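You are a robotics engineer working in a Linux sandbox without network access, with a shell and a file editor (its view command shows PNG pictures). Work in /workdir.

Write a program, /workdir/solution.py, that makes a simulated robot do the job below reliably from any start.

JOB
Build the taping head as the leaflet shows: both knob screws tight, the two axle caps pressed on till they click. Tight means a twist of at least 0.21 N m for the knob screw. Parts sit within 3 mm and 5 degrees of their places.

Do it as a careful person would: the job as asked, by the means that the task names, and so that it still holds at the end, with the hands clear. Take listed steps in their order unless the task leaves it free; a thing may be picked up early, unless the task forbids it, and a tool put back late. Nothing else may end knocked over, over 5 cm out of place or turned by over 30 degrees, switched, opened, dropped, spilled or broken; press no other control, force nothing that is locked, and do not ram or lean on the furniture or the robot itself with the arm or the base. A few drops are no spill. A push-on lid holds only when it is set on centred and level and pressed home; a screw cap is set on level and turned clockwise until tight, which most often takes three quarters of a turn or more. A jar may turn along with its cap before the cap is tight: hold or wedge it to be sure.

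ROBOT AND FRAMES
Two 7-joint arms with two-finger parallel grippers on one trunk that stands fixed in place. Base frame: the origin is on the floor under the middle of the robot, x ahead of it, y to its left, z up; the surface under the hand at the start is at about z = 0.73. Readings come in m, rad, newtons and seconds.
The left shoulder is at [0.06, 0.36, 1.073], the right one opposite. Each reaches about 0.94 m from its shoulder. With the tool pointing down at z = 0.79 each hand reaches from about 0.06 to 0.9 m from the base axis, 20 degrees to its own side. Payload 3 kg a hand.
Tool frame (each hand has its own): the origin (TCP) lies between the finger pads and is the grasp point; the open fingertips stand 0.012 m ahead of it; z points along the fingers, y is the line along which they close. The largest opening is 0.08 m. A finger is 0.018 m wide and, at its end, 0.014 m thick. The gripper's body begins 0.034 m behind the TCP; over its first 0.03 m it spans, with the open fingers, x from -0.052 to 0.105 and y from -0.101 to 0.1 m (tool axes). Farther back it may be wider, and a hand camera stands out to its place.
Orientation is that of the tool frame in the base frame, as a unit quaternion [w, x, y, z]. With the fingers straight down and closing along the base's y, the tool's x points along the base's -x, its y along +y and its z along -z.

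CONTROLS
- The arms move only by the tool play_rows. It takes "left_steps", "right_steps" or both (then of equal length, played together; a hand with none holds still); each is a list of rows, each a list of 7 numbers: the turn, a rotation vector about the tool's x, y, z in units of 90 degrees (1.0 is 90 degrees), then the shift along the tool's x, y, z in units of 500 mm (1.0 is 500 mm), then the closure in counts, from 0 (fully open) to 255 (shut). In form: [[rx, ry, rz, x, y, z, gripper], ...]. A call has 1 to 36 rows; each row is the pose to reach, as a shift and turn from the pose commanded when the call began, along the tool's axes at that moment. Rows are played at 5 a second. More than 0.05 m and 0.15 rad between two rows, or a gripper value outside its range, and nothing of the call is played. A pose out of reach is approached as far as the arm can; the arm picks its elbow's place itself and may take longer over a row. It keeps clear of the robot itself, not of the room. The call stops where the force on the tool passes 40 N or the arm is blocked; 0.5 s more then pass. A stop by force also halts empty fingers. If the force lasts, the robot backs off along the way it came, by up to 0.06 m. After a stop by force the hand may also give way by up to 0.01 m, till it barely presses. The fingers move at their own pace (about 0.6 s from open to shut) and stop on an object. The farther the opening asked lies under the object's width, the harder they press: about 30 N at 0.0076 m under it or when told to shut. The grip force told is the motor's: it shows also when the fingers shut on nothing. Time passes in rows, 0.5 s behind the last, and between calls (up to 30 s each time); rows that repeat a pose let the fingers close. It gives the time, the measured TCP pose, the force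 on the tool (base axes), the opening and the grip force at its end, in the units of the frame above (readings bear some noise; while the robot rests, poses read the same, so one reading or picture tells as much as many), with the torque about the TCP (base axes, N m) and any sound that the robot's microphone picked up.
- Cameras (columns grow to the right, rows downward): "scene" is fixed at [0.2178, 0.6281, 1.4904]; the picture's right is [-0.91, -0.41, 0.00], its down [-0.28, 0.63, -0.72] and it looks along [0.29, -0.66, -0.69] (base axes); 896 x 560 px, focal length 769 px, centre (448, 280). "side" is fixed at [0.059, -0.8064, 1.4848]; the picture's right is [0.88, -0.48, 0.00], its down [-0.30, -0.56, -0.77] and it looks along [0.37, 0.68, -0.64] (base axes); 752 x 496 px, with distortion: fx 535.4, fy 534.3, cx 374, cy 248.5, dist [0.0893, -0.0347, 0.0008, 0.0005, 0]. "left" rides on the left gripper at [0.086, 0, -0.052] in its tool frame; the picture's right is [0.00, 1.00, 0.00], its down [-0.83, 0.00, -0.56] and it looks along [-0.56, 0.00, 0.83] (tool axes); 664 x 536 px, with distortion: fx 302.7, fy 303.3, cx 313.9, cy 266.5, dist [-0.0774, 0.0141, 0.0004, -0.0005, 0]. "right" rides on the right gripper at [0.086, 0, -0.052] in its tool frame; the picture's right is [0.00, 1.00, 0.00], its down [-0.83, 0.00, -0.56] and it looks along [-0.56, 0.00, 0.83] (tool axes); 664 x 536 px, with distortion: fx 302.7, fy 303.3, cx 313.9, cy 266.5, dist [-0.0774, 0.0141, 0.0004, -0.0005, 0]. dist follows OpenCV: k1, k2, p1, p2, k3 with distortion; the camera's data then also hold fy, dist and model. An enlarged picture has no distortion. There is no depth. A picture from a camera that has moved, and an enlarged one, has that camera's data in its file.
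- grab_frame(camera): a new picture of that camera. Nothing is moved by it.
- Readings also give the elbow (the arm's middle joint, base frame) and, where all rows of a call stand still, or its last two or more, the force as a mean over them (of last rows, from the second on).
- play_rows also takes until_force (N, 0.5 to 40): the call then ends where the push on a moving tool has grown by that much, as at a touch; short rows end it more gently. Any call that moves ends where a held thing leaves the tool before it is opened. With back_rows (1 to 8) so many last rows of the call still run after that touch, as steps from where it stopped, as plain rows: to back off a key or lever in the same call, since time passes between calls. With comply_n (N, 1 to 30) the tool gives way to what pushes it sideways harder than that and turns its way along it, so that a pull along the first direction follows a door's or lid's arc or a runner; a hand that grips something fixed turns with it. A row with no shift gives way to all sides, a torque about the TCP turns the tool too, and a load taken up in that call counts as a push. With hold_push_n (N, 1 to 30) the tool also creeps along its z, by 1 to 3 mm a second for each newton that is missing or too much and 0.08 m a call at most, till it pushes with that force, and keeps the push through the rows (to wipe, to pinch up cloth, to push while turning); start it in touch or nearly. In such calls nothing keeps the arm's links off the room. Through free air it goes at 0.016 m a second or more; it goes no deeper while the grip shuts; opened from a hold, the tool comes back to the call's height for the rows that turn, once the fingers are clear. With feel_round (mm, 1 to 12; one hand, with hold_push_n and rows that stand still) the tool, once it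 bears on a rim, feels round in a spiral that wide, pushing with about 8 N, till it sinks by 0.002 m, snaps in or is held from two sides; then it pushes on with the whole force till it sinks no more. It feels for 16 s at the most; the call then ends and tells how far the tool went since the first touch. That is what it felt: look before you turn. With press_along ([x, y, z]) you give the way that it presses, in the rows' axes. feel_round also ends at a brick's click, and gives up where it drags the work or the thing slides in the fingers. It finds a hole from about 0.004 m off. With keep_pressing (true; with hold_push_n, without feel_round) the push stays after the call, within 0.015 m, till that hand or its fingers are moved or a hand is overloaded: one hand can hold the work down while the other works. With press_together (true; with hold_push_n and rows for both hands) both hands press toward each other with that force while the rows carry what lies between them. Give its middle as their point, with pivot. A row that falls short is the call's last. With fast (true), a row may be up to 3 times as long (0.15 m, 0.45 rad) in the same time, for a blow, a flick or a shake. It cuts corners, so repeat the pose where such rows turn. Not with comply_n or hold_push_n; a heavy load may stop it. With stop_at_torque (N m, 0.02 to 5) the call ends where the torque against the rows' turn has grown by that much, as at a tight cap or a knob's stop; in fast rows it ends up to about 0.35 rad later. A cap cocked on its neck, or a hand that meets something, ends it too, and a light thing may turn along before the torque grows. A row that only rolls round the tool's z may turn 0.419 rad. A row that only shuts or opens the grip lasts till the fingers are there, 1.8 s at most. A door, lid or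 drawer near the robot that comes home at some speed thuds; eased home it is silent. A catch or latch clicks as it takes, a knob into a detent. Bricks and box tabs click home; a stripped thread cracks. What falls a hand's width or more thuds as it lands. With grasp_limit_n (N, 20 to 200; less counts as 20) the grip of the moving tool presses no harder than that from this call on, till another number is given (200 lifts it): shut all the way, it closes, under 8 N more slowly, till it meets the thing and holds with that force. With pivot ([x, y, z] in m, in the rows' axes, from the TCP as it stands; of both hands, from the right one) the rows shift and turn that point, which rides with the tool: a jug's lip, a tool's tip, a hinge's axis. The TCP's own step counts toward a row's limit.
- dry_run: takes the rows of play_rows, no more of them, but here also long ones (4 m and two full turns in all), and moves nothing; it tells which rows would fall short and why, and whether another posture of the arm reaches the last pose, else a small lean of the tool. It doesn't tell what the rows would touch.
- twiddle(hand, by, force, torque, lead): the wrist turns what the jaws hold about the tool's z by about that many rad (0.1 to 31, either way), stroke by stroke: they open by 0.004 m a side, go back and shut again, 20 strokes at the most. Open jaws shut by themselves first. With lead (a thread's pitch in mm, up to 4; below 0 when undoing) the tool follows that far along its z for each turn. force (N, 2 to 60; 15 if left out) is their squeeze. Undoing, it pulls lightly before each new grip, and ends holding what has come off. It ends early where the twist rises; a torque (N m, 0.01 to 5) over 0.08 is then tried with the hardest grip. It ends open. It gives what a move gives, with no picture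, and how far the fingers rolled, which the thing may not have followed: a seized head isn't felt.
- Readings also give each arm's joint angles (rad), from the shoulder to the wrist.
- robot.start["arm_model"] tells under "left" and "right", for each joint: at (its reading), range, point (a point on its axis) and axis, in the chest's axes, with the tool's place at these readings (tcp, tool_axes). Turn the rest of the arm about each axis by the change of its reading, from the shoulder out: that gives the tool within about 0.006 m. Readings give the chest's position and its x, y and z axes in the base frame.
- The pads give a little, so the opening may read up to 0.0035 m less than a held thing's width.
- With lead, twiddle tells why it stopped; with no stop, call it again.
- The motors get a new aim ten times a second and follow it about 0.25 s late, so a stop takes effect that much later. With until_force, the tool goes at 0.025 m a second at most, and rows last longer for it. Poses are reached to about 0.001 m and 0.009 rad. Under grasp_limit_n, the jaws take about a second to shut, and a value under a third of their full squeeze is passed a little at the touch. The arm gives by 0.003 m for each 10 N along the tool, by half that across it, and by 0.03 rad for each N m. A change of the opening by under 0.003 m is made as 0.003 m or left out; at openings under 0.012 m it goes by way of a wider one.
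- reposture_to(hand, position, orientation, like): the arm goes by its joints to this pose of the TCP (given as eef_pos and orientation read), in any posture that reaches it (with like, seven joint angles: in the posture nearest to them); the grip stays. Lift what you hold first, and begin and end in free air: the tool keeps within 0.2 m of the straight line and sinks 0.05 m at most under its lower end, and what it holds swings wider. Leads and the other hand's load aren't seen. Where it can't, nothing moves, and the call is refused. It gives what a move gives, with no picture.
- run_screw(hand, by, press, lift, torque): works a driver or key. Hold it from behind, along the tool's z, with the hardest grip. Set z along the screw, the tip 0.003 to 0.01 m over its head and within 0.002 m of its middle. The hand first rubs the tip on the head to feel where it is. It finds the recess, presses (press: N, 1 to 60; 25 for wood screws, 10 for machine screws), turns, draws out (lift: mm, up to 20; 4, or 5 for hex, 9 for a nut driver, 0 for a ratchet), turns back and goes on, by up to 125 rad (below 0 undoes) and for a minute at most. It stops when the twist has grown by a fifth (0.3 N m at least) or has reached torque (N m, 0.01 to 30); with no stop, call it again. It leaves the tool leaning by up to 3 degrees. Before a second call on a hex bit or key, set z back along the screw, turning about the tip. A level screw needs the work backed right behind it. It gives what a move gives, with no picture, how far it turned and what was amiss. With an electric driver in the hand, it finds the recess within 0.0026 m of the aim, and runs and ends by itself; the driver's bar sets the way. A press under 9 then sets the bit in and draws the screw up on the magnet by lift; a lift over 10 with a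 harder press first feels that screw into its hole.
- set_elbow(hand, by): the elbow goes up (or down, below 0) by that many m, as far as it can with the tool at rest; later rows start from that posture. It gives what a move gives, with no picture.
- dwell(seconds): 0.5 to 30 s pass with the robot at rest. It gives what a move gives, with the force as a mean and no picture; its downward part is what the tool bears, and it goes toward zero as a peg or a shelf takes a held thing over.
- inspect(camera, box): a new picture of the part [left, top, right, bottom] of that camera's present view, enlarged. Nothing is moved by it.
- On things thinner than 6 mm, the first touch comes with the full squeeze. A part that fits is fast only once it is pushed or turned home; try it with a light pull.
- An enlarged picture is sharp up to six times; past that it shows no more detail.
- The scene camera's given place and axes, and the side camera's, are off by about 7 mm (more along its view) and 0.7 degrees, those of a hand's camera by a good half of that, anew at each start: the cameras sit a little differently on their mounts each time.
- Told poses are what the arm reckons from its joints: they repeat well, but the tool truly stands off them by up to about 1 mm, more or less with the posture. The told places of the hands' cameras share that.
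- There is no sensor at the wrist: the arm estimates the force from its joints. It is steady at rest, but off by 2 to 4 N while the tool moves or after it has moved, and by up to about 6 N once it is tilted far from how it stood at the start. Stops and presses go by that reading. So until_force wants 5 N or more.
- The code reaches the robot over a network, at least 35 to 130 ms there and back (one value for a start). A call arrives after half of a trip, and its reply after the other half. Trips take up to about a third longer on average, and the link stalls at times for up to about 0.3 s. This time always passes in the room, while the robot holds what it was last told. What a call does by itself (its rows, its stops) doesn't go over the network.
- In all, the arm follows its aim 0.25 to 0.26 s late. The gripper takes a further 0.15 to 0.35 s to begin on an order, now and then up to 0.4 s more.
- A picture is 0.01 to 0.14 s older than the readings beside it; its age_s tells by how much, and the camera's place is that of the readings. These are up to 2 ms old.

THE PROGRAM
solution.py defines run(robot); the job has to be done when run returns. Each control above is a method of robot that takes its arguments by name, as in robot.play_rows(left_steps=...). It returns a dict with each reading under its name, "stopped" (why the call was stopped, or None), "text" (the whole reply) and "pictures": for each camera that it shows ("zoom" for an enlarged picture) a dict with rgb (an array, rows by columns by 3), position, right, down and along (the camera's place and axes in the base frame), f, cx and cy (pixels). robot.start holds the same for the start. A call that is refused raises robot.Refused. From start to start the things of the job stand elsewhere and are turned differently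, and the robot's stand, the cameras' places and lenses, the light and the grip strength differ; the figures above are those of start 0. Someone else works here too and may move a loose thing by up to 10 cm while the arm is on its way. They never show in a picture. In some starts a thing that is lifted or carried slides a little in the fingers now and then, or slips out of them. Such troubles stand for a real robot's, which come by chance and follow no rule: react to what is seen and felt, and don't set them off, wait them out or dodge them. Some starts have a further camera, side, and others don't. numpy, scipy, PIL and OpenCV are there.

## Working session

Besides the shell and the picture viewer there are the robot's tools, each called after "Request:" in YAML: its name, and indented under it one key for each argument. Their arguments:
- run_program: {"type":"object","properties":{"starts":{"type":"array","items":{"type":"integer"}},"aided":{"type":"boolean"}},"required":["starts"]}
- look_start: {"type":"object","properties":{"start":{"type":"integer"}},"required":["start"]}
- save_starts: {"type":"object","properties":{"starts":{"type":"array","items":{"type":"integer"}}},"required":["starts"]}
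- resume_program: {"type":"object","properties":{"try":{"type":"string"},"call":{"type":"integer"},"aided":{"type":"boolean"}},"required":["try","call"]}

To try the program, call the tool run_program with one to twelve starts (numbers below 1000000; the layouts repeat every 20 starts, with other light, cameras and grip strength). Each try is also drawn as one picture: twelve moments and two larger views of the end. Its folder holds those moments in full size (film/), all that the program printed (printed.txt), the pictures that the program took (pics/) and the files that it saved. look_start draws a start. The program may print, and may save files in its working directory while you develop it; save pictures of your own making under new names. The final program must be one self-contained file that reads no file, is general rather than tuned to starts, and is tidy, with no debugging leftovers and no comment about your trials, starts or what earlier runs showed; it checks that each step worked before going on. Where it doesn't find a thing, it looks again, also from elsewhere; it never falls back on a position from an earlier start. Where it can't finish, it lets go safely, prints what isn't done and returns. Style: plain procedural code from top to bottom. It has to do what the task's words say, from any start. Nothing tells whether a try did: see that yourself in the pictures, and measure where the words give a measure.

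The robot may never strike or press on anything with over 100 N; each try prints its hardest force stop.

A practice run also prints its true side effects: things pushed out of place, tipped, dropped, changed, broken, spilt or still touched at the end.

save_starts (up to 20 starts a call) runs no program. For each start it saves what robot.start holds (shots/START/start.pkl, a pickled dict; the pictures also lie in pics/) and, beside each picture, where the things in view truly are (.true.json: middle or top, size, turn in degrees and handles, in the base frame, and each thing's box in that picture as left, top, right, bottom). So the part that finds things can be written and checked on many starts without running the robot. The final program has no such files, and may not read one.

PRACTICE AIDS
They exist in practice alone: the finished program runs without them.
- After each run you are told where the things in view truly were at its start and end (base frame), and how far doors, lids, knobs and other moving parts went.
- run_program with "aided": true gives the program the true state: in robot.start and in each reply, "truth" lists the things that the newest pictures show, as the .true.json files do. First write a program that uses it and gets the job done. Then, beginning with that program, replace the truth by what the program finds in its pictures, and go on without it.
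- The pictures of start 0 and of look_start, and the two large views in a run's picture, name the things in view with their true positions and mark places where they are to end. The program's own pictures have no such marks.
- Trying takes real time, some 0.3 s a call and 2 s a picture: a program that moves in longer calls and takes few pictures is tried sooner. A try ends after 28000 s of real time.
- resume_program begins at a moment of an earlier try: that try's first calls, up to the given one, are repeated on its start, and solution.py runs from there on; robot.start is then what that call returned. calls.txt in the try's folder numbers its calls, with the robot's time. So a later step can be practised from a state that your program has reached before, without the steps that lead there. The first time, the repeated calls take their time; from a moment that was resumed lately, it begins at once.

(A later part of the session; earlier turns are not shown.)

```bash
cd /workdir; wc -l src/*; cat dev/build.py; cat src/20_vision.py
```

```text
  286 src/10_base.py
  191 src/20_vision.py
  235 src/25_find.py
  272 src/30_motion.py
  265 src/40_plan.py
  192 src/50_search.py
  275 src/60_handle.py
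  157 src/70_job.py
 1873 total
import sys,glob
core=''.join(open(f).read() for f in sorted(glob.glob('/workdir/src/*.py')))
open('/workdir/dev/core.py','w').write(core)
extra=''.join('\n'+(open('/workdir/dev/'+f).read() if f.endswith('.py') else f+'\n') for f in sys.argv[1:])
open('/workdir/solution.py','w').write(core+extra)


# ---------------------------------------------------------------- pictures

CAMERA_ON_TOOL = pose([0.0864, 0, -0.0528], turn("YZ", [-34.216 * DEG, np.pi / 2]))
BURNT = 250  # a channel that is brighter than this may be overexposed


def told_tool(picture):
    axes = Rotation.from_matrix(np.array([picture["right"], picture["down"], picture["along"]]).T)
    return pose(picture["position"], axes.as_matrix()) @ inv(CAMERA_ON_TOOL)


def intrinsics(picture):
    return np.array([[picture["f"], 0, picture["cx"] - 0.5],
                     [0, picture.get("fy", picture["f"]), picture["cy"] - 0.5], [0, 0, 1]])


def make_view(hand, picture, opening):
    K, image = intrinsics(picture), picture["rgb"]
    if picture.get("dist") is not None:
        image = cv2.undistort(image, K, np.asarray(picture["dist"], float))
    image = cv2.GaussianBlur(image.astype(np.float32), (0, 0), 0.8)
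    grain = np.median(norm(image[::4, 2::4] - image[::4, :-2:4])) / 2
    return {"hand": hand, "image": image, "K": K, "tool": told_tool(picture), "opening": opening,
            "faint": max(2.5, 2.5 * grain)}


def camera(view):
    return view["tool"] @ ARMS[view["hand"]]["mount"]


def project(view, points):
    x = carry(inv(camera(view)), points) @ view["K"].T
    return x[..., :2] / np.maximum(x[..., 2:], 1e-3)


def zoom_box(hand, points, margin):
    """Box of the hand camera's picture that holds these points with a margin round them."""
    arm = ARMS[hand]
    x = carry(inv(arm["tool"] @ arm["mount"]), points)
    x[:, 2] = np.maximum(x[:, 2], 0.03)
    x[:, :2] = np.clip(x[:, :2], -1.3 * x[:, 2:], 1.3 * x[:, 2:])
    uv = cv2.projectPoints(x, np.zeros(3), np.zeros(3), arm["K"], arm["dist"])[0][:, 0]
    size = arm["size"]
    low, high = np.clip(uv.min(0), 0, size), np.clip(uv.max(0), 0, size)
    extent = high - low + 2 * margin * arm["K"][0, 0] / x[:, 2].mean()
    half = size / 2 * np.clip((extent / size).max(), 1 / 6, 1)
    centre = np.clip((low + high) / 2, half, size - half)
    return [int(v) for v in (*(centre - half), *(centre + half))]


def look(robot, hand, points=None, margin=0.012):
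    """A picture from the hand's camera, enlarged on the points if any are given."""
    arm = ARMS[hand]
    if points is None:
        picture = robot.grab_frame(camera=hand)["pictures"][hand]
    else:
        picture = robot.inspect(camera=hand, box=zoom_box(hand, points, margin))["pictures"]["zoom"]
    view = make_view(hand, picture, arm["opening"])
    arm["trim"] = inv(arm["told"]) @ view["tool"]
    arm["tool"] = view["tool"]
    follow()
    if arm["held"]:
        view["load"] = arm["held"], dict(arm["held"])
    return view


# ------------------------------------------------------------ edge fitting

def behind(points, eye, bodies, slack=0.3 * MM):
    """Which points are hidden from the eye by one of the convex bodies."""
    hidden = np.zeros(len(points), bool)
    for planes in bodies:
        a = points @ planes[:, :3].T - planes[:, 3] + slack
        b = planes[:, :3] @ eye - planes[:, 3] + slack
        t = a / np.where(a == b, 1e-12, a - b)
        enters = np.where((a > 0) & (b <= 0), t, 0).max(1)
        leaves = np.where((a <= 0) & (b > 0), t, 1).min(1)
        hidden |= (enters < leaves) & ~((a > 0) & (b > 0)).any(1)
    return hidden


def covered(points, view, others):
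    """Which points the fingers or other things hide, or the picture leaves out."""
    eye = camera(view)[:3, 3]
    uv = project(view, points)
    hidden = ((uv < 6) | (uv > np.array(view["image"].shape[1::-1]) - 7)).any(1)
    boxes = [np.c_[np.vstack([-np.eye(3), np.eye(3)]), np.r_[-low, high]]
             for low, high in hand_boxes(view["opening"])[:7]]
    back = inv(view["tool"])
    hidden |= behind(carry(back, points), carry(back, eye), boxes, -0.5 * MM)
    rays = unit(points - eye)
    held, as_held = view.get("load", (None, None))
    for thing in (as_held if other is held else other for other in others):
        shape, back = MODELS[thing["kind"]], inv(thing["T"])
        near = np.nonzero(~hidden & (norm(np.cross(rays, middle(thing) - eye)) < shape["radius"]))[0]
        if len(near):
            hidden[near] = behind(carry(back, points[near]), carry(back, eye), shape["planes"], -0.2 * MM)
    return hidden


def visible_edges(kind, T, view, others):
    shape = MODELS[kind]
    edges = shape["edges"]
    eye = carry(inv(T), camera(view)[:3, 3])
    rays = eye - edges[:, :3]
    front_a, front_b = (edges[:, 6:9] * rays).sum(1) > 0, (edges[:, 9:12] * rays).sum(1) > 0
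    keep = (front_a != front_b) | (front_a & front_b & (edges[:, 12] != SMOOTH))
    edges, rays = edges[keep], unit(rays[keep])
    lifted = edges[:, :3] + 0.004 * rays * (edges[:, 12:] == BORE)
    keep = ~behind(lifted, eye, shape["planes"])
    keep[keep] = ~covered(carry(T, lifted[keep]), view, others)
    return edges[keep]


def find_edges(view, points, directions, reach):
    """Searches the picture across model edges.

    Gives, for each point, the direction in space across its edge, how far that
    way the picture's edge lies, its strength, and the size of a pixel there.
    """
    C = camera(view)
    uv = project(view, points)
    along = unit(project(view, points + 1e-4 * directions) - uv)
    across = along[:, ::-1] * [1, -1]
    normal = unit(np.cross(points - C[:3, 3], directions))
    gain = ((project(view, points + 1e-4 * normal) - uv) * across).sum(1) / 1e-4
    span = max(1.5, reach * np.median(np.abs(gain)))
    steps = np.arange(-np.ceil(1.5 * span) - 1, np.ceil(1.5 * span) + 1.1, 0.5)
    line = uv[:, None] + steps[None, :, None] * across[:, None]
    profile = sum(cv2.remap(view["image"], (line + k * along[:, None]).astype(np.float32), None,
                            cv2.INTER_LINEAR, borderMode=cv2.BORDER_REPLICATE) for k in (-1.5, 0, 1.5)) / 3
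    slope = norm(profile[:, 2:] - profile[:, :-2])
    before, here, after, steps = slope[:, :-2], slope[:, 1:-1], slope[:, 2:], steps[2:-2]
    peaks = (here >= after) & (here > before) & (here > view["faint"])
    merit = peaks * np.sqrt(here) * np.exp(-0.5 * (steps / span) ** 2)
    best = np.arange(len(points)), merit.argmax(1)
    bend = np.minimum(before[best] - 2 * here[best] + after[best], -1e-6)
    shift = steps[best[1]] + 0.5 * np.clip(0.5 * (before[best] - after[best]) / bend, -1, 1)
    return normal, shift / gain, here[best] * peaks[best] / view["faint"], 1 / np.abs(gain)


def measure(T, edges, views, reach):
    """find_edges over several views, with the points in front."""
    found = []
    for view, e in zip(views, edges):
        if len(e):
            points = carry(T, e[:, :3])
            found.append((points, *find_edges(view, points, e[:, 3:6] @ T[:3, :3].T, reach)))
    return [np.concatenate(column) for column in zip(*found)]


def support(kind, T, views, others=()):
    """Share of the model's visible edge points that the pictures show; a few points count for little."""
    edges = [visible_edges(kind, T, view, others) for view in views]
    count = sum(len(e) for e in edges)
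    if not count:
        return 0.0
    _, _, offset, strength, pixel = measure(T, edges, views, 0.4 * MM)
    return np.sum((strength > 0) & (np.abs(offset) < np.maximum(0.5 * MM, 0.9 * pixel))) / max(count, 35)


def fit(kind, start, views, freedom, reach, others=(), axes=np.eye(3)):
    """Pose that lays the model's edges on the pictures', and its support.

    freedom: how far the pose may stray from the start, along and about the
    axes, in mm and degrees. reach: how far off the edges are first sought, in mm.
    """
    freedom = np.asarray(freedom, float) * np.repeat([MM, DEG], 3)
    pivot = pose(carry(start, MODELS[kind]["middle"]), axes)
    x, T = np.zeros(6), start
    for reach in np.geomspace(reach, 0.5, int(2.5 * np.log(reach / 0.5)) + 2) * MM:
        edges = [visible_edges(kind, T, view, others) for view in views]
        if sum(len(e) for e in edges) < 8:
            return T, 0.0
        points, normal, offset, strength, pixel = measure(T, edges, views, reach)
        arms = points - carry(T, MODELS[kind]["middle"])
        J = np.c_[normal @ axes, np.cross(arms, normal) @ axes] * freedom
        sigma = np.maximum(0.5 * pixel, max(0.12 * MM, 0.4 * reach))
        step = np.zeros(6)
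        for _ in range(6):
            weight = np.minimum(strength / 4, 1) / (sigma ** 2 + (offset - J @ step) ** 2) / 4
            step = np.linalg.solve(J.T @ (J * weight[:, None]) + np.eye(6), J.T @ (weight * offset) - x)
        x = x + step
        T = pivot @ twist(x * freedom) @ inv(pivot) @ start
    return T, support(kind, T, views, others)


def clearest(fits):
    return max(fits, key=lambda result: result[1])
```

```bash
cd /workdir; cat src/25_find.py; cat dev/t74.py; cat dev/w.py
```

```text
# ------------------------------------------------------------ finding things

HUES = {"red": (4, 12), "orange": (32, 8), "yellow": (46, 6), "green": (139, 25), "blue": (227, 20)}
CELL = 2 * MM
TABLE_AREA = np.array([[0.14, -0.80], [1.10, 0.70]])

# The ways each kind can rest: its tilt, its spin about its own axis, the colour and outline
# of the patch that marks it from above, and in how many ways it may be turned for one such patch.
RESTS = {
    "head": [(0, 0, "blue", rounded(230, 130, 12, DECK), 2), (0, 0, "black", rounded(44, 16, 3, 110, HANDLE), 2)],
    "block": [(0, 0, "black", rounded(108, 44, 4, BLOCK_TOP), 1)],
    "plate": [(0, 0, "black", rounded(44, 16, 3, 30, HANDLE), 2)],
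    "press": [(0, 0, "black", circle(24, 57), 1), (90, 0, "black", rounded(57, 48, 1, 24), 4)],
    "wiper": [(0, 0, "red", circle(17, 66), 1), (90, 0, "red", rounded(66, 34, 1, 17), 1)],
    "chute": [(0, 0, "green", rounded(58, 18, 4, 66), 2), (90, 0, "green", rounded(66, 18, 4, 55), 2),
              *[(90, spin, "green", rounded(66, 58, 1, 12), 4) for spin in (90, -90)]],
    "sleeve": [(0, 0, "dark", circle(7.5, 67), 1), (90, 0, "light", rounded(66, 12, 1, 20), 1)],
    "guide": [(0, 0, "dark", circle(4.5, 65), 1), (90, 0, "light", rounded(66, 22, 1, 14), 1)],
    "upper bush": [(0, 0, "orange", circle(15, 18), 1), (61.5, 0, "orange", circle(12, 12), 8),
                   (180, 0, "orange", circle(15, 5), 1)],
    "lower bush": [(0, 0, "orange", circle(15, 5), 1), (118.5, 0, "orange", circle(12, 12), 8),
                   (180, 0, "orange", circle(15, 18), 1)],
    "screw": [(65.5, 0, "red", circle(13, 16, (9, 0)), 8), (90, 0, "red", circle(12, 14, (11, 0)), 8),
              (180, 0, "red", circle(14, 10), 1)],
    "cap": [(0, 0, "yellow", circle(9, 12), 1), (90, 0, "yellow", circle(9, 9), 8),
            (180, 0, "yellow", circle(9, 12), 1)],
}


def resting(kind, tilt, position, yaw, spin=0, level=TABLE_Z):
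    """Pose of a thing that rests on a level face with this tilt."""
    shape, R = MODELS[kind], turn("YZ", [tilt * DEG, spin * DEG])
    shift = -R[:, 2] * shape["middle"][2]
    shift[2] = -(shape["edges"][:, :3] @ R[2]).min() if tilt else 0
    return pose([*position[:2], level], turn("z", yaw)) @ pose(shift, R)


def leaning_plate(tilt, spin):
    """How the plate rests with one edge on the table and the other on something else."""
    handle = carry(resting("plate", tilt, (0, 0), 0, spin, 0), rounded(44, 16, 3, 30, HANDLE) * MM) / MM
    return tilt, spin, "black", handle, 2


LEANING_PLATE = [leaning_plate(tilt, spin) for tilts, spins in (((12, 24), (0, 180)), ((16, 32, 48), (90, -90)))
                 for tilt in tilts for spin in spins]


def colour_map(view, colour):
    """How much each pixel has the colour, judged against the table's grey."""
    if "hsv" not in view:
        pixels = view["image"][:340:4, ::4].reshape(-1, 3)
        order = np.argsort(pixels.sum(1))
        grey = np.median(pixels[order[len(order) // 2:len(order) * 4 // 5]], axis=0)
        view["hsv"] = cv2.split(cv2.cvtColor(view["image"] / np.maximum(grey, 1), cv2.COLOR_RGB2HSV))
    hue, saturation, value = view["hsv"]
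    vivid = np.clip((saturation - 0.25) / 0.2, 0, 1)
    if colour == "black":
        return np.clip((0.72 - value) / 0.27, 0, 1) * (1 - vivid)
    if colour == "dark":
        return np.clip(1.2 - value, 0, 1) * (1 - 0.5 * vivid)
    if colour == "light":
        return np.clip((value - 0.8) / 0.4, 0, 1) * (1 - vivid)
    if colour == "print":
        lines = cv2.morphologyEx(value, cv2.MORPH_BLACKHAT, np.ones((7, 7), np.uint8)) > 0.06
        return np.minimum(3 * cv2.blur(lines.astype(np.float32), (9, 9)), 1) * (1 - vivid)
    centre, width = HUES[colour]
    off = (hue - centre + 180) % 360 - 180
    off -= np.clip(off, 0, 14) * (view["image"][..., 0] > BURNT)  # a red channel at its limit shifts hues to yellow
    return vivid * np.exp(-(off / width) ** 4)


def plan_view(views, colour, height, area, others):
    """Map of a colour on a level plane, as the mean over the views that see each cell."""
    size = tuple(int(n) for n in (area[1] - area[0]) / CELL)
    x, y = np.meshgrid(*(np.linspace(a, b, n // 3) for a, b, n in zip(*area, size)))
    grid = np.c_[x.ravel(), y.ravel(), np.full(x.size, height)]
    plane = np.array([[CELL, 0, area[0, 0]], [0, CELL, area[0, 1]], [0, 0, height], [0, 0, 1]])
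    total = weights = np.zeros(size[::-1], np.float32)
    for view in views:
        seen = ~covered(grid, view, others) / norm(grid - camera(view)[:3, 3]) ** 2
        weight = cv2.resize(seen.reshape(x.shape).astype(np.float32), size)
        warp = view["K"] @ inv(camera(view))[:3] @ plane
        total = total + weight * cv2.warpPerspective(colour_map(view, colour), warp, size,
                                                     flags=cv2.INTER_LINEAR | cv2.WARP_INVERSE_MAP)
        weights = weights + weight
    return total / np.maximum(weights, 3)


def disc(radius):
    return cv2.getStructuringElement(cv2.MORPH_ELLIPSE, (2 * radius + 1,) * 2)


def template(outline, yaw):
    """Weights that reward a colour inside an outline and punish it just outside."""
    corners = (outline * MM @ turn("z", yaw).T)[:, :2] / CELL
    rim = int(np.clip(np.abs(corners).max() / 8, 3, 12))
    half = int(np.abs(corners).max()) + rim + 2
    inside = cv2.fillConvexPoly(np.zeros((2 * half + 1,) * 2, np.uint8), np.int32((corners + half) * 16), 1, shift=4)
    around = cv2.dilate(inside, disc(rim)) - inside
    return np.float32(inside / inside.sum() - around / around.sum())


def guesses(kind, rest, views, level, area, others, count):
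    """The places where the patch of a resting thing shows best: its match, and poses to try."""
    tilt, spin, colour, outline, ways = rest
    centre = outline.mean(0)
    radii = norm(outline - centre)
    plan = plan_view(views, colour, level + centre[2] * MM, area, others)
    if colour == "dark":
        plan = cv2.morphologyEx(plan, cv2.MORPH_TOPHAT, disc(int(radii.max() * MM / CELL) + 3))
    yaws = np.arange(0, np.pi, min(15 * DEG, 6 / radii.max())) if np.ptp(radii) > 0.1 else [0.0]
    best, which = np.zeros_like(plan), np.zeros(plan.shape, int)
    for k, yaw in enumerate(yaws):
        match = cv2.filter2D(plan, -1, template(outline - centre, yaw), borderType=cv2.BORDER_CONSTANT)
        best, which = np.maximum(best, match), np.where(match > best, k, which)
    for _ in range(count):
        _, match, _, cell = cv2.minMaxLoc(best)
        if match < (0.35 if colour in HUES else 0.2):
            return
        turns = yaws[which[cell[::-1]]] + np.arange(ways) * 2 * np.pi / ways
        patch = area[0] + CELL * np.array(cell)
        yield match, [resting(kind, tilt, patch - (turn("z", a) @ centre)[:2] * MM, a, spin, level) for a in turns]
        cv2.circle(best, cell, int(radii.max() * MM / CELL) + 4, 0, -1)


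def best_views(views, point, count=4):
    """The views that show a point from nearest by."""
    seeing = [v for v in views if not covered(point[None], v, [])[0]]
    return sorted(seeing, key=lambda v: norm(camera(v)[:3, 3] - point))[:count]


def is_loose(thing):
    """Whether what seems to be a thing is neither behind the easel nor a part that has been fitted already."""
    for easel in things("easel"):
        _, across, out = carry(inv(easel["T"]), middle(thing))
        if out < 0 and abs(across) < 0.206:
            return False
    for built in things("head"):
        core = carry(inv(built["T"]), 0.6 * skin_of(thing) + 0.4 * middle(thing))
        fitted = MODELS["head"]["planes"][len(MODELS["frame"]["planes"]):]
        if sum((core @ planes[:, :3].T < planes[:, 3]).all(1).mean() for planes in fitted) > 0.3:
            return False
    return True


def floors(others, area):
    """Where a thing may have come to rest, as level and area: the table, and the flat tops of other things."""
    tops = {"block": [BLOCK_TOP], "plate": [5], "head": [PLATE_TOP] if is_covered() else [DECK, POST_TOP, PIN_TOP]}
    found = [(TABLE_Z, area)]
    for thing in others:
        points = skin_of(thing)[:, :2]
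        if (points.max(0) > area[0]).all() and (points.min(0) < area[1]).all():
            bounds = np.array([points.min(0) - 0.03, points.max(0) + 0.03])
            found += [(TABLE_Z + top * MM, bounds) for top in tops.get(thing["kind"], ())]
    return found


def block_holes():
    """The poses of a screw in the free holes of the block."""
    stands = [block["T"] @ pose(np.array([*hole, BLOCK_TOP - SHANK]) * MM)
              for block in things("block") for hole in BLOCK_HOLES]
    return [T for T in stands if all(norm(screw["T"][:3, 3] - T[:3, 3]) > 0.01 for screw in things("screw"))]


def find(kind, views, others, area=TABLE_AREA, fallen=False):
    """What the views show that may be a thing of this kind, the clearest first.

    A fallen thing may rest in any way, on something else too, or lean.
    """
    rests, places, patches = RESTS[kind][:1], [(TABLE_Z, area)], []
    manners = [((8, 8, 0.15, 0.1, 0.1, 20), 6, 0)]
    if kind == "head":
        rests = [RESTS[kind][is_covered()]]
    elif fallen:
        rests, places = RESTS[kind], floors(others, area)
        patches = [(0.8, [T]) for T in block_holes() if kind == "screw"]
        manners.append(((10, 10, 10, 20, 20, 20), 10, 0.2))
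        for rest in LEANING_PLATE if kind == "plate" else []:
            patches += guesses(kind, rest, views, TABLE_Z, area, others, 8)
    for rest, (level, area) in itertools.product(rests, places):
        patches += guesses(kind, rest, views, level, area, others, 12 if level == TABLE_Z else 2)
    found = []
    for (match, starts), (freedom, reach, handicap) in itertools.product(patches, manners):
        near = best_views(views, carry(starts[0], MODELS[kind]["middle"]))
        T, share = clearest(fit(kind, start, near, freedom, reach, others) for start in starts)
        found.append({"kind": kind, "T": T, "share": share, "score": share + match - handicap})
    found = [thing for thing in found if thing["share"] > 0.3 and thing["score"] > 0.7 and is_loose(thing)]
    return sorted(found, key=lambda thing: -thing["score"])


def find_easel(views):
    """The leaflet's board: the place where there is print on it and none just beside it."""
    rim = [((x, side * 206), (0, side)) for x in range(-130, 60, 20) for side in (-1, 1)]
    rim += [((-146, y), (-1, 0)) for y in range(-190, 191, 20)]
    gaps = (-45, -22, -2, 14, 30, 50)
    points = np.array([(x + gap * dx, y + gap * dy, 0) for gap in gaps for (x, y), (dx, dy) in rim]) * MM
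    signs = np.repeat([1, -1], 3 * len(rim))
    maps = [colour_map(view, "print") for view in views]
    best = np.array([0.75, 0.0, 0.0])
    for spans, count in (((0.3, 0.4, 0.5), (31, 33, 11)), ((0.025, 0.03, 0.12), (11, 13, 9))):
        xs, ys, yaws = (np.linspace(b - s, b + s, n) for b, s, n in zip(best, spans, count))
        shifts = np.array([(x, y, 0) for x in xs for y in ys])
        boards = np.concatenate([carry(resting("easel", -60, (0, 0), yaw), points) + shifts[:, None] for yaw in yaws])
        score = 0
        for view, printed in zip(views, maps):
            seen = cv2.remap(printed, project(view, boards).astype(np.float32), None, cv2.INTER_LINEAR)
            score = score + seen @ signs
        turned, shifted = divmod(score.argmax(), len(shifts))
        best = np.r_[shifts[shifted, :2], yaws[turned]]
    T, share = fit("easel", resting("easel", -60, best[:2], best[2]), views, (8, 8, 1, 0.1, 0.1, 3), 10)
    return [{"kind": "easel", "T": T}] if share > 0.3 else []


def calibrate(hand, frame, views):
    """Finds how the camera sits on the hand from several views of the frame. Gives the misfit."""
    marks = np.array([(*p, z) for p in PINS + POSTS for z in (DECK, PIN_TOP)]) * MM
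    fits = max(([fit("frame", frame["T"] @ pose(rotation=turn("z", flip)), [view], (10, 10, 10, 3, 3, 3), 12)
                 for view in views] for flip in (0, np.pi)), key=lambda found: sum(share for _, share in found))
    seen = [(view, project(view, carry(T, marks))) for view, (T, share) in zip(views, fits) if share > 0.65]
    if len(seen) < 4:
        return np.inf
    start = clearest(fits)[0]

    def misfit(x):
        ARMS[hand]["mount"], frame["T"] = CAMERA_ON_TOOL @ twist(x[:6]), start @ twist(x[6:])
        points = carry(frame["T"], marks)
        errors = [(project(view, points) - uv) * norm(points - camera(view)[:3, 3])[:, None] / view["K"][0, 0]
                  for view, uv in seen]
        level = [2 * (frame["T"][2, 3] - TABLE_Z), *(0.6 * frame["T"][:2, 2])]
        return np.r_[np.ravel(errors), level, 0.15 * x[:3], 0.06 * x[3:6]] / MM

    errors = misfit(least_squares(misfit, np.zeros(12), x_scale=MM).x)
    return np.sqrt(np.mean(errors[:-9] ** 2)) * MM
from h import *
run=sys.argv[1]
for h in HANDS: ARMS[h]={'mount':CAMERA_ON_TOOL,'held':None}
MODELS['head']=MODELS['frame']
V=pics(run,1,34)
THINGS.extend(find_easel(V)); THINGS.extend(find('head',V,THINGS)[:1])
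for h,lo,hi in (('right',35,55),('left',56,75)):
    Z=[v for v in pics(run,lo,hi,h)]
    print(h,len(Z),calibrate(h,head(),Z))
only=[v for v in V if v['hand']=='right']
for name,W in (('all',V),('right',only)):
  print('==',name)
  del THINGS[2:]
  for kind,count in KIT.items():
    c=find(kind,W,THINGS)
    print(kind,[f"{middle(t)[:2].round(3)} {t['share']:.2f}/{t['score']:.2f}" for t in c[:count+2]])
    THINGS.extend([t for t in c if t['score']>1.1 and not any(norm(middle(t)-middle(o))<.015 for o in THINGS[2:])][:count])
for v in V:
    colour_map(v,'red')
    for n,p in (('cap',[.522,-.31,.744]),('cap',[.411,-.552,.744]),('ub',[.288,.091,.748]),('screw',[.438,-.267,.75]),('wiper',[.265,.228,.78]),('chute',[.267,-.051,.79]),('frame',[.39,-.08,.742])):
        p=np.array([p])
        if v['hand']=='right' and not covered(p,v,[])[0]:
            u,w=project(v,p)[0].astype(int); sl=np.s_[w-3:w+4,u-3:u+4]
            print(v['n'],n,np.median(v['image'][sl].reshape(-1,3),0),[round(float(np.median(c[sl])),2) for c in v['hsv']])

# ---- development wrapper
import pickle, time, sys, functools, traceback, os
np.set_printoptions(precision=4, suppress=True, linewidth=200)
DEV = {"calls": 0, "t": 0, "depth": 0, "pics": 0, "truth": []}
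RESUME = None
STOP_AFTER = None
MAX_CALLS = 900
KINDS = {'head frame':'head','spacer sleeve':'sleeve','guide roller':'guide','wiper roller':'wiper','press roller':'press','flanged bush':'bush','tape chute':'chute','cover plate':'plate','knob screw':'screw','axle cap':'cap'}
_print = print
_log = open("log.txt", "w")
def say(*a):
    _print(f"[{DEV['calls']} {DEV['t']:.0f}s]" + " " * DEV["depth"], *a, file=_log, flush=True)
class Proxy:
    def __init__(self, robot):
        self.r, self.start, self.Refused = robot, robot.start, robot.Refused
    def __getattr__(self, name):
        def call(**k):
            DEV["calls"] += 1
            if DEV["calls"] > MAX_CALLS: raise RuntimeError("too many calls")
            try: reply = getattr(self.r, name)(**k)
< truncated lines 281-287 >
...s" in k else "right")
            if name == "dry_run":
                if "every row is in reach" not in reply["text"]: say("dry", h, reply["text"][:160].replace("\n", " "))
            elif name not in ("inspect", "grab_frame") and (name != "play_rows" or reply["stopped"] or len(k) > 1 or "ound" in reply["text"] or "out of reach" in reply["text"] or "hear" in reply["text"]):
                say(name, {a: b for a, b in k.items() if not a.endswith("steps")}, "|", " / ".join(lines)[:600], "| F", reply[h + "_wrist_force"], "M", reply[h + "_moment"], "gap", reply[h + "_finger_gap"], "z", reply[h + "_eef_pos"][2])
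            return reply
        return call
def brief(a):
    if isinstance(a, dict) and "kind" in a: return f"{a['kind']}@{middle(a).round(3)}"
    if isinstance(a, np.ndarray) and a.shape == (4, 4): return f"{a[:3,3].round(4)}y{heading(a[:2,1])/DEG-90:.0f}t{lean(a)/DEG:.1f}"
    if isinstance(a, (list, tuple)): return "(" + ", ".join(brief(x) for x in a[:5]) + ")"
    if isinstance(a, dict): return "{}"
    if isinstance(a, Proxy): return ""
    return str(a)
def traced(name, enter=True):
    f = globals()[name]
    def g(*a, **k):
        if enter: say(">", name, *[brief(x) for x in a])
        DEV["depth"] += 1; t0 = time.process_time()
        try: r = f(*a, **k)
        finally: DEV["depth"] -= 1
        say("<", name, "=", brief(r), f"cpu{time.process_time()-t0:.1f}")
        return r
    globals()[name] = g
_fit = fit
def overlay(view, kind, T, others, name):
    im = np.clip(view["image"][:, :, ::-1], 0, 255).astype(np.uint8).copy()
    e = visible_edges(kind, T, view, others)
    for u, v in project(view, carry(T, e[:, :3])): cv2.circle(im, (int(u * 16), int(v * 16)), 14, (255, 0, 255), -1, cv2.LINE_AA, 4)
    cv2.imwrite(name, im, [cv2.IMWRITE_JPEG_QUALITY, 80])
    return len(e)
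def fit(kind, start, views, freedom, reach, others=(), axes=np.eye(3)):
    T, share = _fit(kind, start, views, freedom, reach, others, axes)
    who = sys._getframe(1).f_code.co_name
    if who not in ("<genexpr>", "<listcomp>", "measure_grip", "calibrate", "find", "find_easel") and (who != "gone" or share < 0.55) or who == "<genexpr>" and sys._getframe(4).f_code.co_name == "gap_over" and start[2, 3] < sys._getframe(4).f_locals["place"][2, 3] + 1e-4:
        m = MODELS[kind]["middle"]
        d = (carry(T, m) - carry(start, m)) @ axes / MM
        r = Rotation.from_matrix(axes.T @ T[:3, :3] @ start[:3, :3].T @ axes).as_rotvec() / DEG
        n = overlay(views[0], kind, T, others, f"o{DEV['calls']:04d}_{kind.replace(' ', '')}.jpg")
        say(f"fit {who.replace('<genexpr>', 'seated')} {kind} share {share:.2f} n{n} d{d.round(1)} r{r.round(1)}")
    return T, share
for _n in ("take", "put", "look_for", "set_aside", "leave", "take_stock", "tighten", "click_on", "tip_frame", "shift_head", "rake"): traced(_n)
for _n in ("next_move", "calibrate", "gap_over", "finish", "line_up", "grasp", "confirmed"): traced(_n, False)
DROPS = {}
_clearest = clearest
def clearest(fits):
    r = _clearest(fits)
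    if sys._getframe(1).f_code.co_name == "measure_thing": say(f"  MULTI {r[1]:.2f} d{((r[0][:3,3]-sys._getframe(1).f_locals['thing']['T'][:3,3])/MM).round(1)}")
    return r
_measure_grip = measure_grip
def measure_grip(robot, hand):
    arm = ARMS[hand]; thing = arm["held"]; before = thing["T"]; m = MODELS[thing["kind"]]["middle"]
    _measure_grip(robot, hand)
    axes = arm["tool"][:3, :3]
    d = (carry(thing["T"], m) - carry(before, m)) @ axes / MM
    r = Rotation.from_matrix(axes.T @ thing["T"][:3, :3] @ before[:3, :3].T @ axes).as_rotvec() / DEG
    near = [t for t in DEV["truth"] if norm(np.array(t["centre"]) - middle(thing)) < 0.03 and KINDS.get(t["name"], "?") in thing["kind"]]
    tr = f"TRUE d{((np.array(near[0]['centre']) - middle(thing)) @ axes / MM).round(1)} tilt {near[0]['tilt']} vs {tilt_of(thing['T']):.1f}" if near else ""
    share = support(thing["kind"], thing["T"], [DEV["view"]])
    n = overlay(DEV["view"], thing["kind"], thing["T"], (), f"o{DEV['calls']:04d}_{thing['kind'].replace(' ', '')}.jpg")
    say(f"fit grip {thing['kind']} share {share:.2f} n{n} d{d.round(1)} r{r.round(1)}", tr)
_look = look
def look(*a, **k):
    DEV["view"] = _look(*a, **k); return DEV["view"]
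_take = take
def take(robot, hand, thing, grip):
    r = _take(robot, hand, thing, grip)
    drop = DROPS.pop(DEV.get("step"), None) if r else None
    if isinstance(drop, float):
        arm = ARMS[hand]; make_room(robot, hand)
        goal = head()["T"] @ pose(np.array(STEPS[DEV["step"]][1]) * MM)
        T = arm["tool"].copy(); T[:2, 3] += drop * (goal[:2, 3] - thing["T"][:2, 3])
        way = between(arm["tool"], T, 0.03); rows = rows_for(hand, way + [T] * 3)
        for row in rows[-5:]: row[6] = max(0, int(255 * (1 - (arm["opening"] + 0.02) / 0.08)))
        read_arms(robot.play_rows(**{hand + "_steps": rows[-36:]})); arm["closure"] = rows[-1][6]
        say("FORCED DROP", thing["kind"]); let_go(robot, hand); look_for(robot, [thing]); return False
    if drop:
        arm = ARMS[hand]; tilt, height = drop
        T = arm["tool"] @ pose(rotation=turn("y", tilt * DEG))
        move(robot, hand, aloft(T, boxes_of(hand)))
        T = raised(T, TABLE_Z + height - lowest(T, boxes_of(hand)))
        feel(robot, hand, T)
        say("FORCED DROP", thing["kind"]); set_jaws(robot, hand, arm["opening"] + 0.02); let_go(robot, hand); look_for(robot, [thing]); return False
    return r
OFFSETS = {}
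_line_up = line_up
def line_up(robot, hand, host, seat):
    goal = _line_up(robot, hand, host, seat)
    if goal is not None: say("residual", ((ARMS[hand]["held"]["T"][:3, 3] - goal[:3, 3]) / MM).round(1))
    o = OFFSETS.pop(DEV.get("step"), None) if goal is not None and host is head() else None
    if o:
        S = pose([o[0] * MM, o[1] * MM, 0]); move(robot, hand, S @ ARMS[hand]["tool"], rest=3); goal = S @ goal; say("OFFSET", o)
    return goal
_lower = lower
def lower(robot, hand, goal, hole):
    r = _lower(robot, hand, goal, hole); say("lowered", r, ((ARMS[hand]["held"]["T"][:3, 3] - goal[:3, 3]) / MM).round(1)); return r
_travel = travel
def travel(robot, hand, target):
    r = _travel(robot, hand, target)
    if not r: say("travel FAILED", hand, brief(target), "at", brief(ARMS[hand]["tool"]))
    return r
_find = find
def find(kind, *a, **k):
    r = _find(kind, *a, **k)
    if DEV.get("step") is not None:
        pickle.dump((kind, [{q: v[q] for q in v if q != "hsv"} for v in a[0][:3]], a[1:], ARMS, MODELS["head"], DEV["truth"]), open(f"find{DEV['calls']}.pkl", "wb"))
    say("find", kind, [f"{middle(t).round(3)} {t['share']:.2f}/{t['score']:.2f} t{tilt_of(t['T']):.0f}" for t in r[:5]])
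    if DEV.get("step") is not None: say("   truly", [(t["centre"], t["tilt"]) for t in DEV["truth"] if KINDS.get(t["name"], "?") in kind])
    return r
_fit_part = fit_part
def fit_part(robot, kind, place, drop):
    i = STEPS.index((kind, place, drop))
    if RESUME and i < RESUME[1]: return
    if STOP_AFTER is not None and i > STOP_AFTER: return
    pickle.dump((ARMS, THINGS, TABLE, MODELS["head"], DEV["calls"]), open(f"state{i}.pkl", "wb"))
    say(f"===== step {i} {kind}"); DEV["step"] = i
    try: _fit_part(robot, kind, place, drop)
    except Trouble:
        pickle.dump((ARMS, THINGS, TABLE, MODELS["head"], DEV["calls"]), open("state99.pkl", "wb")); raise
_run, _set_up, _take_stock = run, set_up, take_stock
def set_up(robot):
    if not RESUME: return _set_up(robot)
    a, t, tb, MODELS["head"], DEV["calls"] = pickle.load(open(f"/workdir/runs/{RESUME[0]}/state{RESUME[1]}.pkl", "rb"))
    ARMS.update(a); THINGS[:] = t; TABLE.update(tb)
_fetch_early = fetch_early
def fetch_early(robot):
    if not RESUME: _fetch_early(robot)
def take_stock(robot):
    if not RESUME: _take_stock(robot)
def run(robot):
    try: _run(Proxy(robot))
    except Exception:
        say(traceback.format_exc()); _print(traceback.format_exc()[-700:])
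    say("end")
DROPSETS = []
_su = set_up
def set_up(robot):
    if DROPSETS:
        DROPS.update(DROPSETS[int(sum(robot.start["left_joint angles"]) * 1000) % len(DROPSETS)]); say("DROPS", DROPS)
    _su(robot)
RANDOM_DROPS = 0
_su2 = set_up
def set_up(robot):
    if RANDOM_DROPS:
        g = np.random.default_rng(int(robot.start["pictures"]["left"]["rgb"].sum()) % 100000)
        steps = set(g.choice(15, RANDOM_DROPS, replace=False).tolist()) | ({10} if g.random() < 0.5 else set())
        for i in steps: DROPS[i] = float(round(g.uniform(0.2, 0.9), 2)) if g.random() < 0.55 or i == 10 else (float(g.choice([0, 0, 15, -15])), round(g.uniform(0.03, 0.13), 3))
        say("DROPS", DROPS)
    _su2(robot)
LATE_DROPS = 0
_su3 = set_up
def set_up(robot):
    if LATE_DROPS:
        g = np.random.default_rng(int(robot.start["pictures"]["left"]["rgb"].sum()) % 100000)
        steps = set((8 + g.choice(7, LATE_DROPS, replace=False)).tolist()) | {int(g.choice([4, 5])), int(g.choice([12, 14]))}
        for i in steps: DROPS[i] = float(round(g.uniform(0.3, 1.0), 2)) if g.random() < 0.7 else (float(g.choice([0, 0, 15, -15])), round(g.uniform(0.03, 0.13), 3))
        say("DROPS", DROPS)
    _su3(robot)
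FORCE = False
_grips_for = grips_for
def grips_for(kind, T, askew=False):
    g = _grips_for(kind, T, askew)
    return [x for x in g if abs(x[0, 1]) > 0.9] if FORCE and kind == "chute" and upright(T) and DEV.get("step") == 7 else g
_fp2 = fit_part
def fit_part(robot, kind, place, drop):
    if FORCE and STEPS.index((kind, place, drop)) == 12: shift_head(robot, things("cap")[0])
    _fp2(robot, kind, place, drop)

FOOT_DROPS = 0
FOOT = {}
_su4 = set_up
def set_up(robot):
    if FOOT_DROPS:
        g = np.random.default_rng(int(robot.start["pictures"]["left"]["rgb"].sum()) % 100000)
        for i in g.choice([0, 1, 2, 3, 5, 6, 7, 8, 9, 12, 13, 14], FOOT_DROPS, replace=False).tolist(): FOOT[i] = g
        say("FOOT", list(FOOT))
    _su4(robot)
_take2 = take
def take(robot, hand, thing, grip):
    r = _take2(robot, hand, thing, grip)
    if not r or DEV.get("step") not in FOOT or not upright(thing["T"]): return r
    g = FOOT.pop(DEV["step"]); arm = ARMS[hand]; kind = thing["kind"]; E = things("easel")[0]["T"]
    make_room(robot, hand)
    away = unit(E[:3, 2] * [1, 1, 0]); shape = MODELS[kind]; tall = shape["height"] > 0.05
    points = np.vstack([skin_of(o) for o in without(thing)]); loose = np.vstack([skin_of(o) for o in without(thing, things("easel")[0])])
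    best = None
    for _ in range(1500):
        fall = turn("z", g.choice([-1, 1]) * g.uniform(65, 90) * DEG if tall else g.uniform(-30, 30) * DEG) @ away
        R = Rotation.from_rotvec(np.cross(UP, fall) * g.uniform(*((46, 52) if kind in ("press", "chute") else (28, 36) if tall else (15, 45))) * DEG).as_matrix() @ turn("z", g.uniform(0, 7))
        T = pose(carry(E, [-0.1465, g.uniform(-0.17, 0.17), 0]), R)
        T = raised(T, TABLE_Z + (0.001 if tall else g.uniform(0.001, 0.02)) - carry(T, shape["skin"])[:, 2].min())
        T = pose(away * (g.uniform(0.002, 0.005) - carry(inv(E) @ T, shape["skin"])[:, 2].min()) / 0.866) @ T
        tool = T @ arm["grip"]; boxes = hand_boxes(arm["opening"] + 0.012)
        if lowest(tool, boxes) < TABLE_Z + 0.003 or norm(loose[:, :2] - (T[:3, 3] + 0.03 * tall * fall)[:2]).min() < 0.055: continue
        if clearance(tool, boxes, points) < 0.004 or forearm_room(hand, tool) < 0: continue
        c = arm_cost(hand, tool[None])[0]
        if c < np.inf and in_reach(robot, hand, visit(kind, T, arm["grip"])): best = tool; break
    if best is None or not hover(robot, hand, best): say("NO FOOT DROP", kind); return r
    move(robot, hand, raised(best, 0.02)); feel(robot, hand, best)
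    say("FORCED DROP at foot", kind); let_go(robot, hand); look_for(robot, [thing])
    say("FORCED gap to board", round(carry(inv(E), skin_of(thing))[:, 2].min() * 1000, 1), "tilt", round(tilt_of(thing["T"])))
    return False

_approach = approach
def approach(robot, ways, opening, points):
    r = _approach(robot, ways, opening, points)
    say("approach", r and (r[0], brief(r[1][0]), "z", r[1][0][:3, 2].round(2), "d", (r[1][-1] - r[1][0])[:2, 3].round(3))); return r
_play = play
def play(robot, hand, poses, *a, **k):
    r = _play(robot, hand, poses, *a, **k)
    if things("easel"):
        g = forearm_gap(hand, ARMS[hand]["tool"])
        if g < 0.025 or "leant" in r["text"]:
            say("FOREARM", hand, round(g, 3), "LEANT" * ("leant" in r["text"]), brief(ARMS[hand]["tool"]))
            if "leant" in r["text"]: pickle.dump((hand, ARMS, THINGS, MODELS["head"], r[hand + "_joint angles"]), open(f"leant{DEV['calls']}.pkl", "wb"))
    return r
_hover = hover
def hover(robot, hand, T):
    r = _hover(robot, hand, T); g = forearm_gap(hand, T)
    if not r or g < 0.04: say("HOVER", hand, r, round(g, 3), brief(T))
    return r

TOPPLE = []
EXTRA = 2
_fe5 = fetch_early
def fetch_early(robot):
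    _fe5(robot)
    if not TOPPLE or DEV.get("step") is not None: return
    g = np.random.default_rng(int(robot.start["pictures"]["left"]["rgb"].sum()) % 100000)
    extra = [("press", 0, (70,)), ("cap", 0, (70, 160)), ("upper bush", 0, (62, 135)), ("wiper", 0, (70,)), ("lower bush", 0, (70, 118.5)), ("chute", 0, (70,))]
    DEV["step"] = -1
    for kind, k, tilts in TOPPLE + [extra[i] for i in g.choice(len(extra), EXTRA, replace=False)]:
        thing = things(kind)[k]
        for tilt in tilts:
            for attempt in range(3):
                places = [raised(T, 0.005) for T in free_places(thing, tilt)]
                plan = choose(robot, [thing], places); direct = bool(plan)
                if not plan:
                    places = free_places(thing, as_it_rests(thing)); plan = choose(robot, [thing], places)
                if plan and take(robot, plan[1], thing, inv(thing["T"]) @ plan[2]):
                    place = put(robot, plan[1], None, places)
                    if place is None and holds(plan[1]): set_aside(robot, plan[1])
                    else: leave(robot, plan[1], place)
                    if direct: break
            say("TOPPLED", kind, tilt, "->", round(tilt_of(thing["T"])))

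BRIGHT = False
GAINS = {}
_su6 = set_up
def set_up(robot):
    if BRIGHT:
        g = np.random.default_rng(int(robot.start["pictures"]["left"]["rgb"].sum()) % 100000); u = g.random(); levels = {}
        for h in HANDS:
            p = robot.start["pictures"][h]["rgb"][:340:4, ::4].reshape(-1, 3).astype(float); o = np.argsort(p.sum(1))
            levels[h] = np.median(p[o[len(o) // 2:len(o) * 4 // 5]], 0).mean()
        want = {"right": 275} if u < 0.5 else {"left": 285} if u < 0.8 else {"left": 270, "right": 265}
        if max(levels.values()) < 240: GAINS.update({h: want[h] / levels[h] for h in want})
        say("GAINS", GAINS, levels)
    _su6(robot)
_make_view = make_view
def make_view(hand, picture, opening):
    if hand in GAINS: picture = dict(picture, rgb=np.clip(picture["rgb"] * GAINS[hand], 0, 255).astype(np.uint8))
    return _make_view(hand, picture, opening)
```

```bash
cd /workdir/dev && python build.py && cd .. && awk 'length>120' solution.py | wc -l && python -c "import ast;ast.parse(open('solution.py').read())" && grep -n "print\|open(\|pickle\|DEV" solution.py; cp solution.py dev/sol_056.py; rm -rf dev/src_056; cp -r src dev/src_056; diff dev/sol_053.py solution.py
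```

```text
0
542:    if colour == "print":
671:    """The leaflet's board: the place where there is print on it and none just beside it."""
677:    maps = [colour_map(view, "print") for view in views]
684:        for view, printed in zip(views, maps):
685:            seen = cv2.remap(printed, project(view, boards).astype(np.float32), None, cv2.INTER_LINEAR)
1857:        print(f"The {hand} hand is not clear: {trouble}")
1870:        print(f"Stopped: {trouble}.")
1871:        print("Not fitted:", ", ".join(NAMES[kind] for kind, _, _ in STEPS[done:]))
291a292
> BURNT = 250  # a channel that is brighter than this may be overexposed
545c546,548
<     return vivid * np.exp(-(((hue - centre + 180) % 360 - 180) / width) ** 4)
---
>     off = (hue - centre + 180) % 360 - 180
>     off -= np.clip(off, 0, 14) * (view["image"][..., 0] > BURNT)  # a red channel at its limit shifts hues to yellow
>     return vivid * np.exp(-(off / width) ** 4)
```

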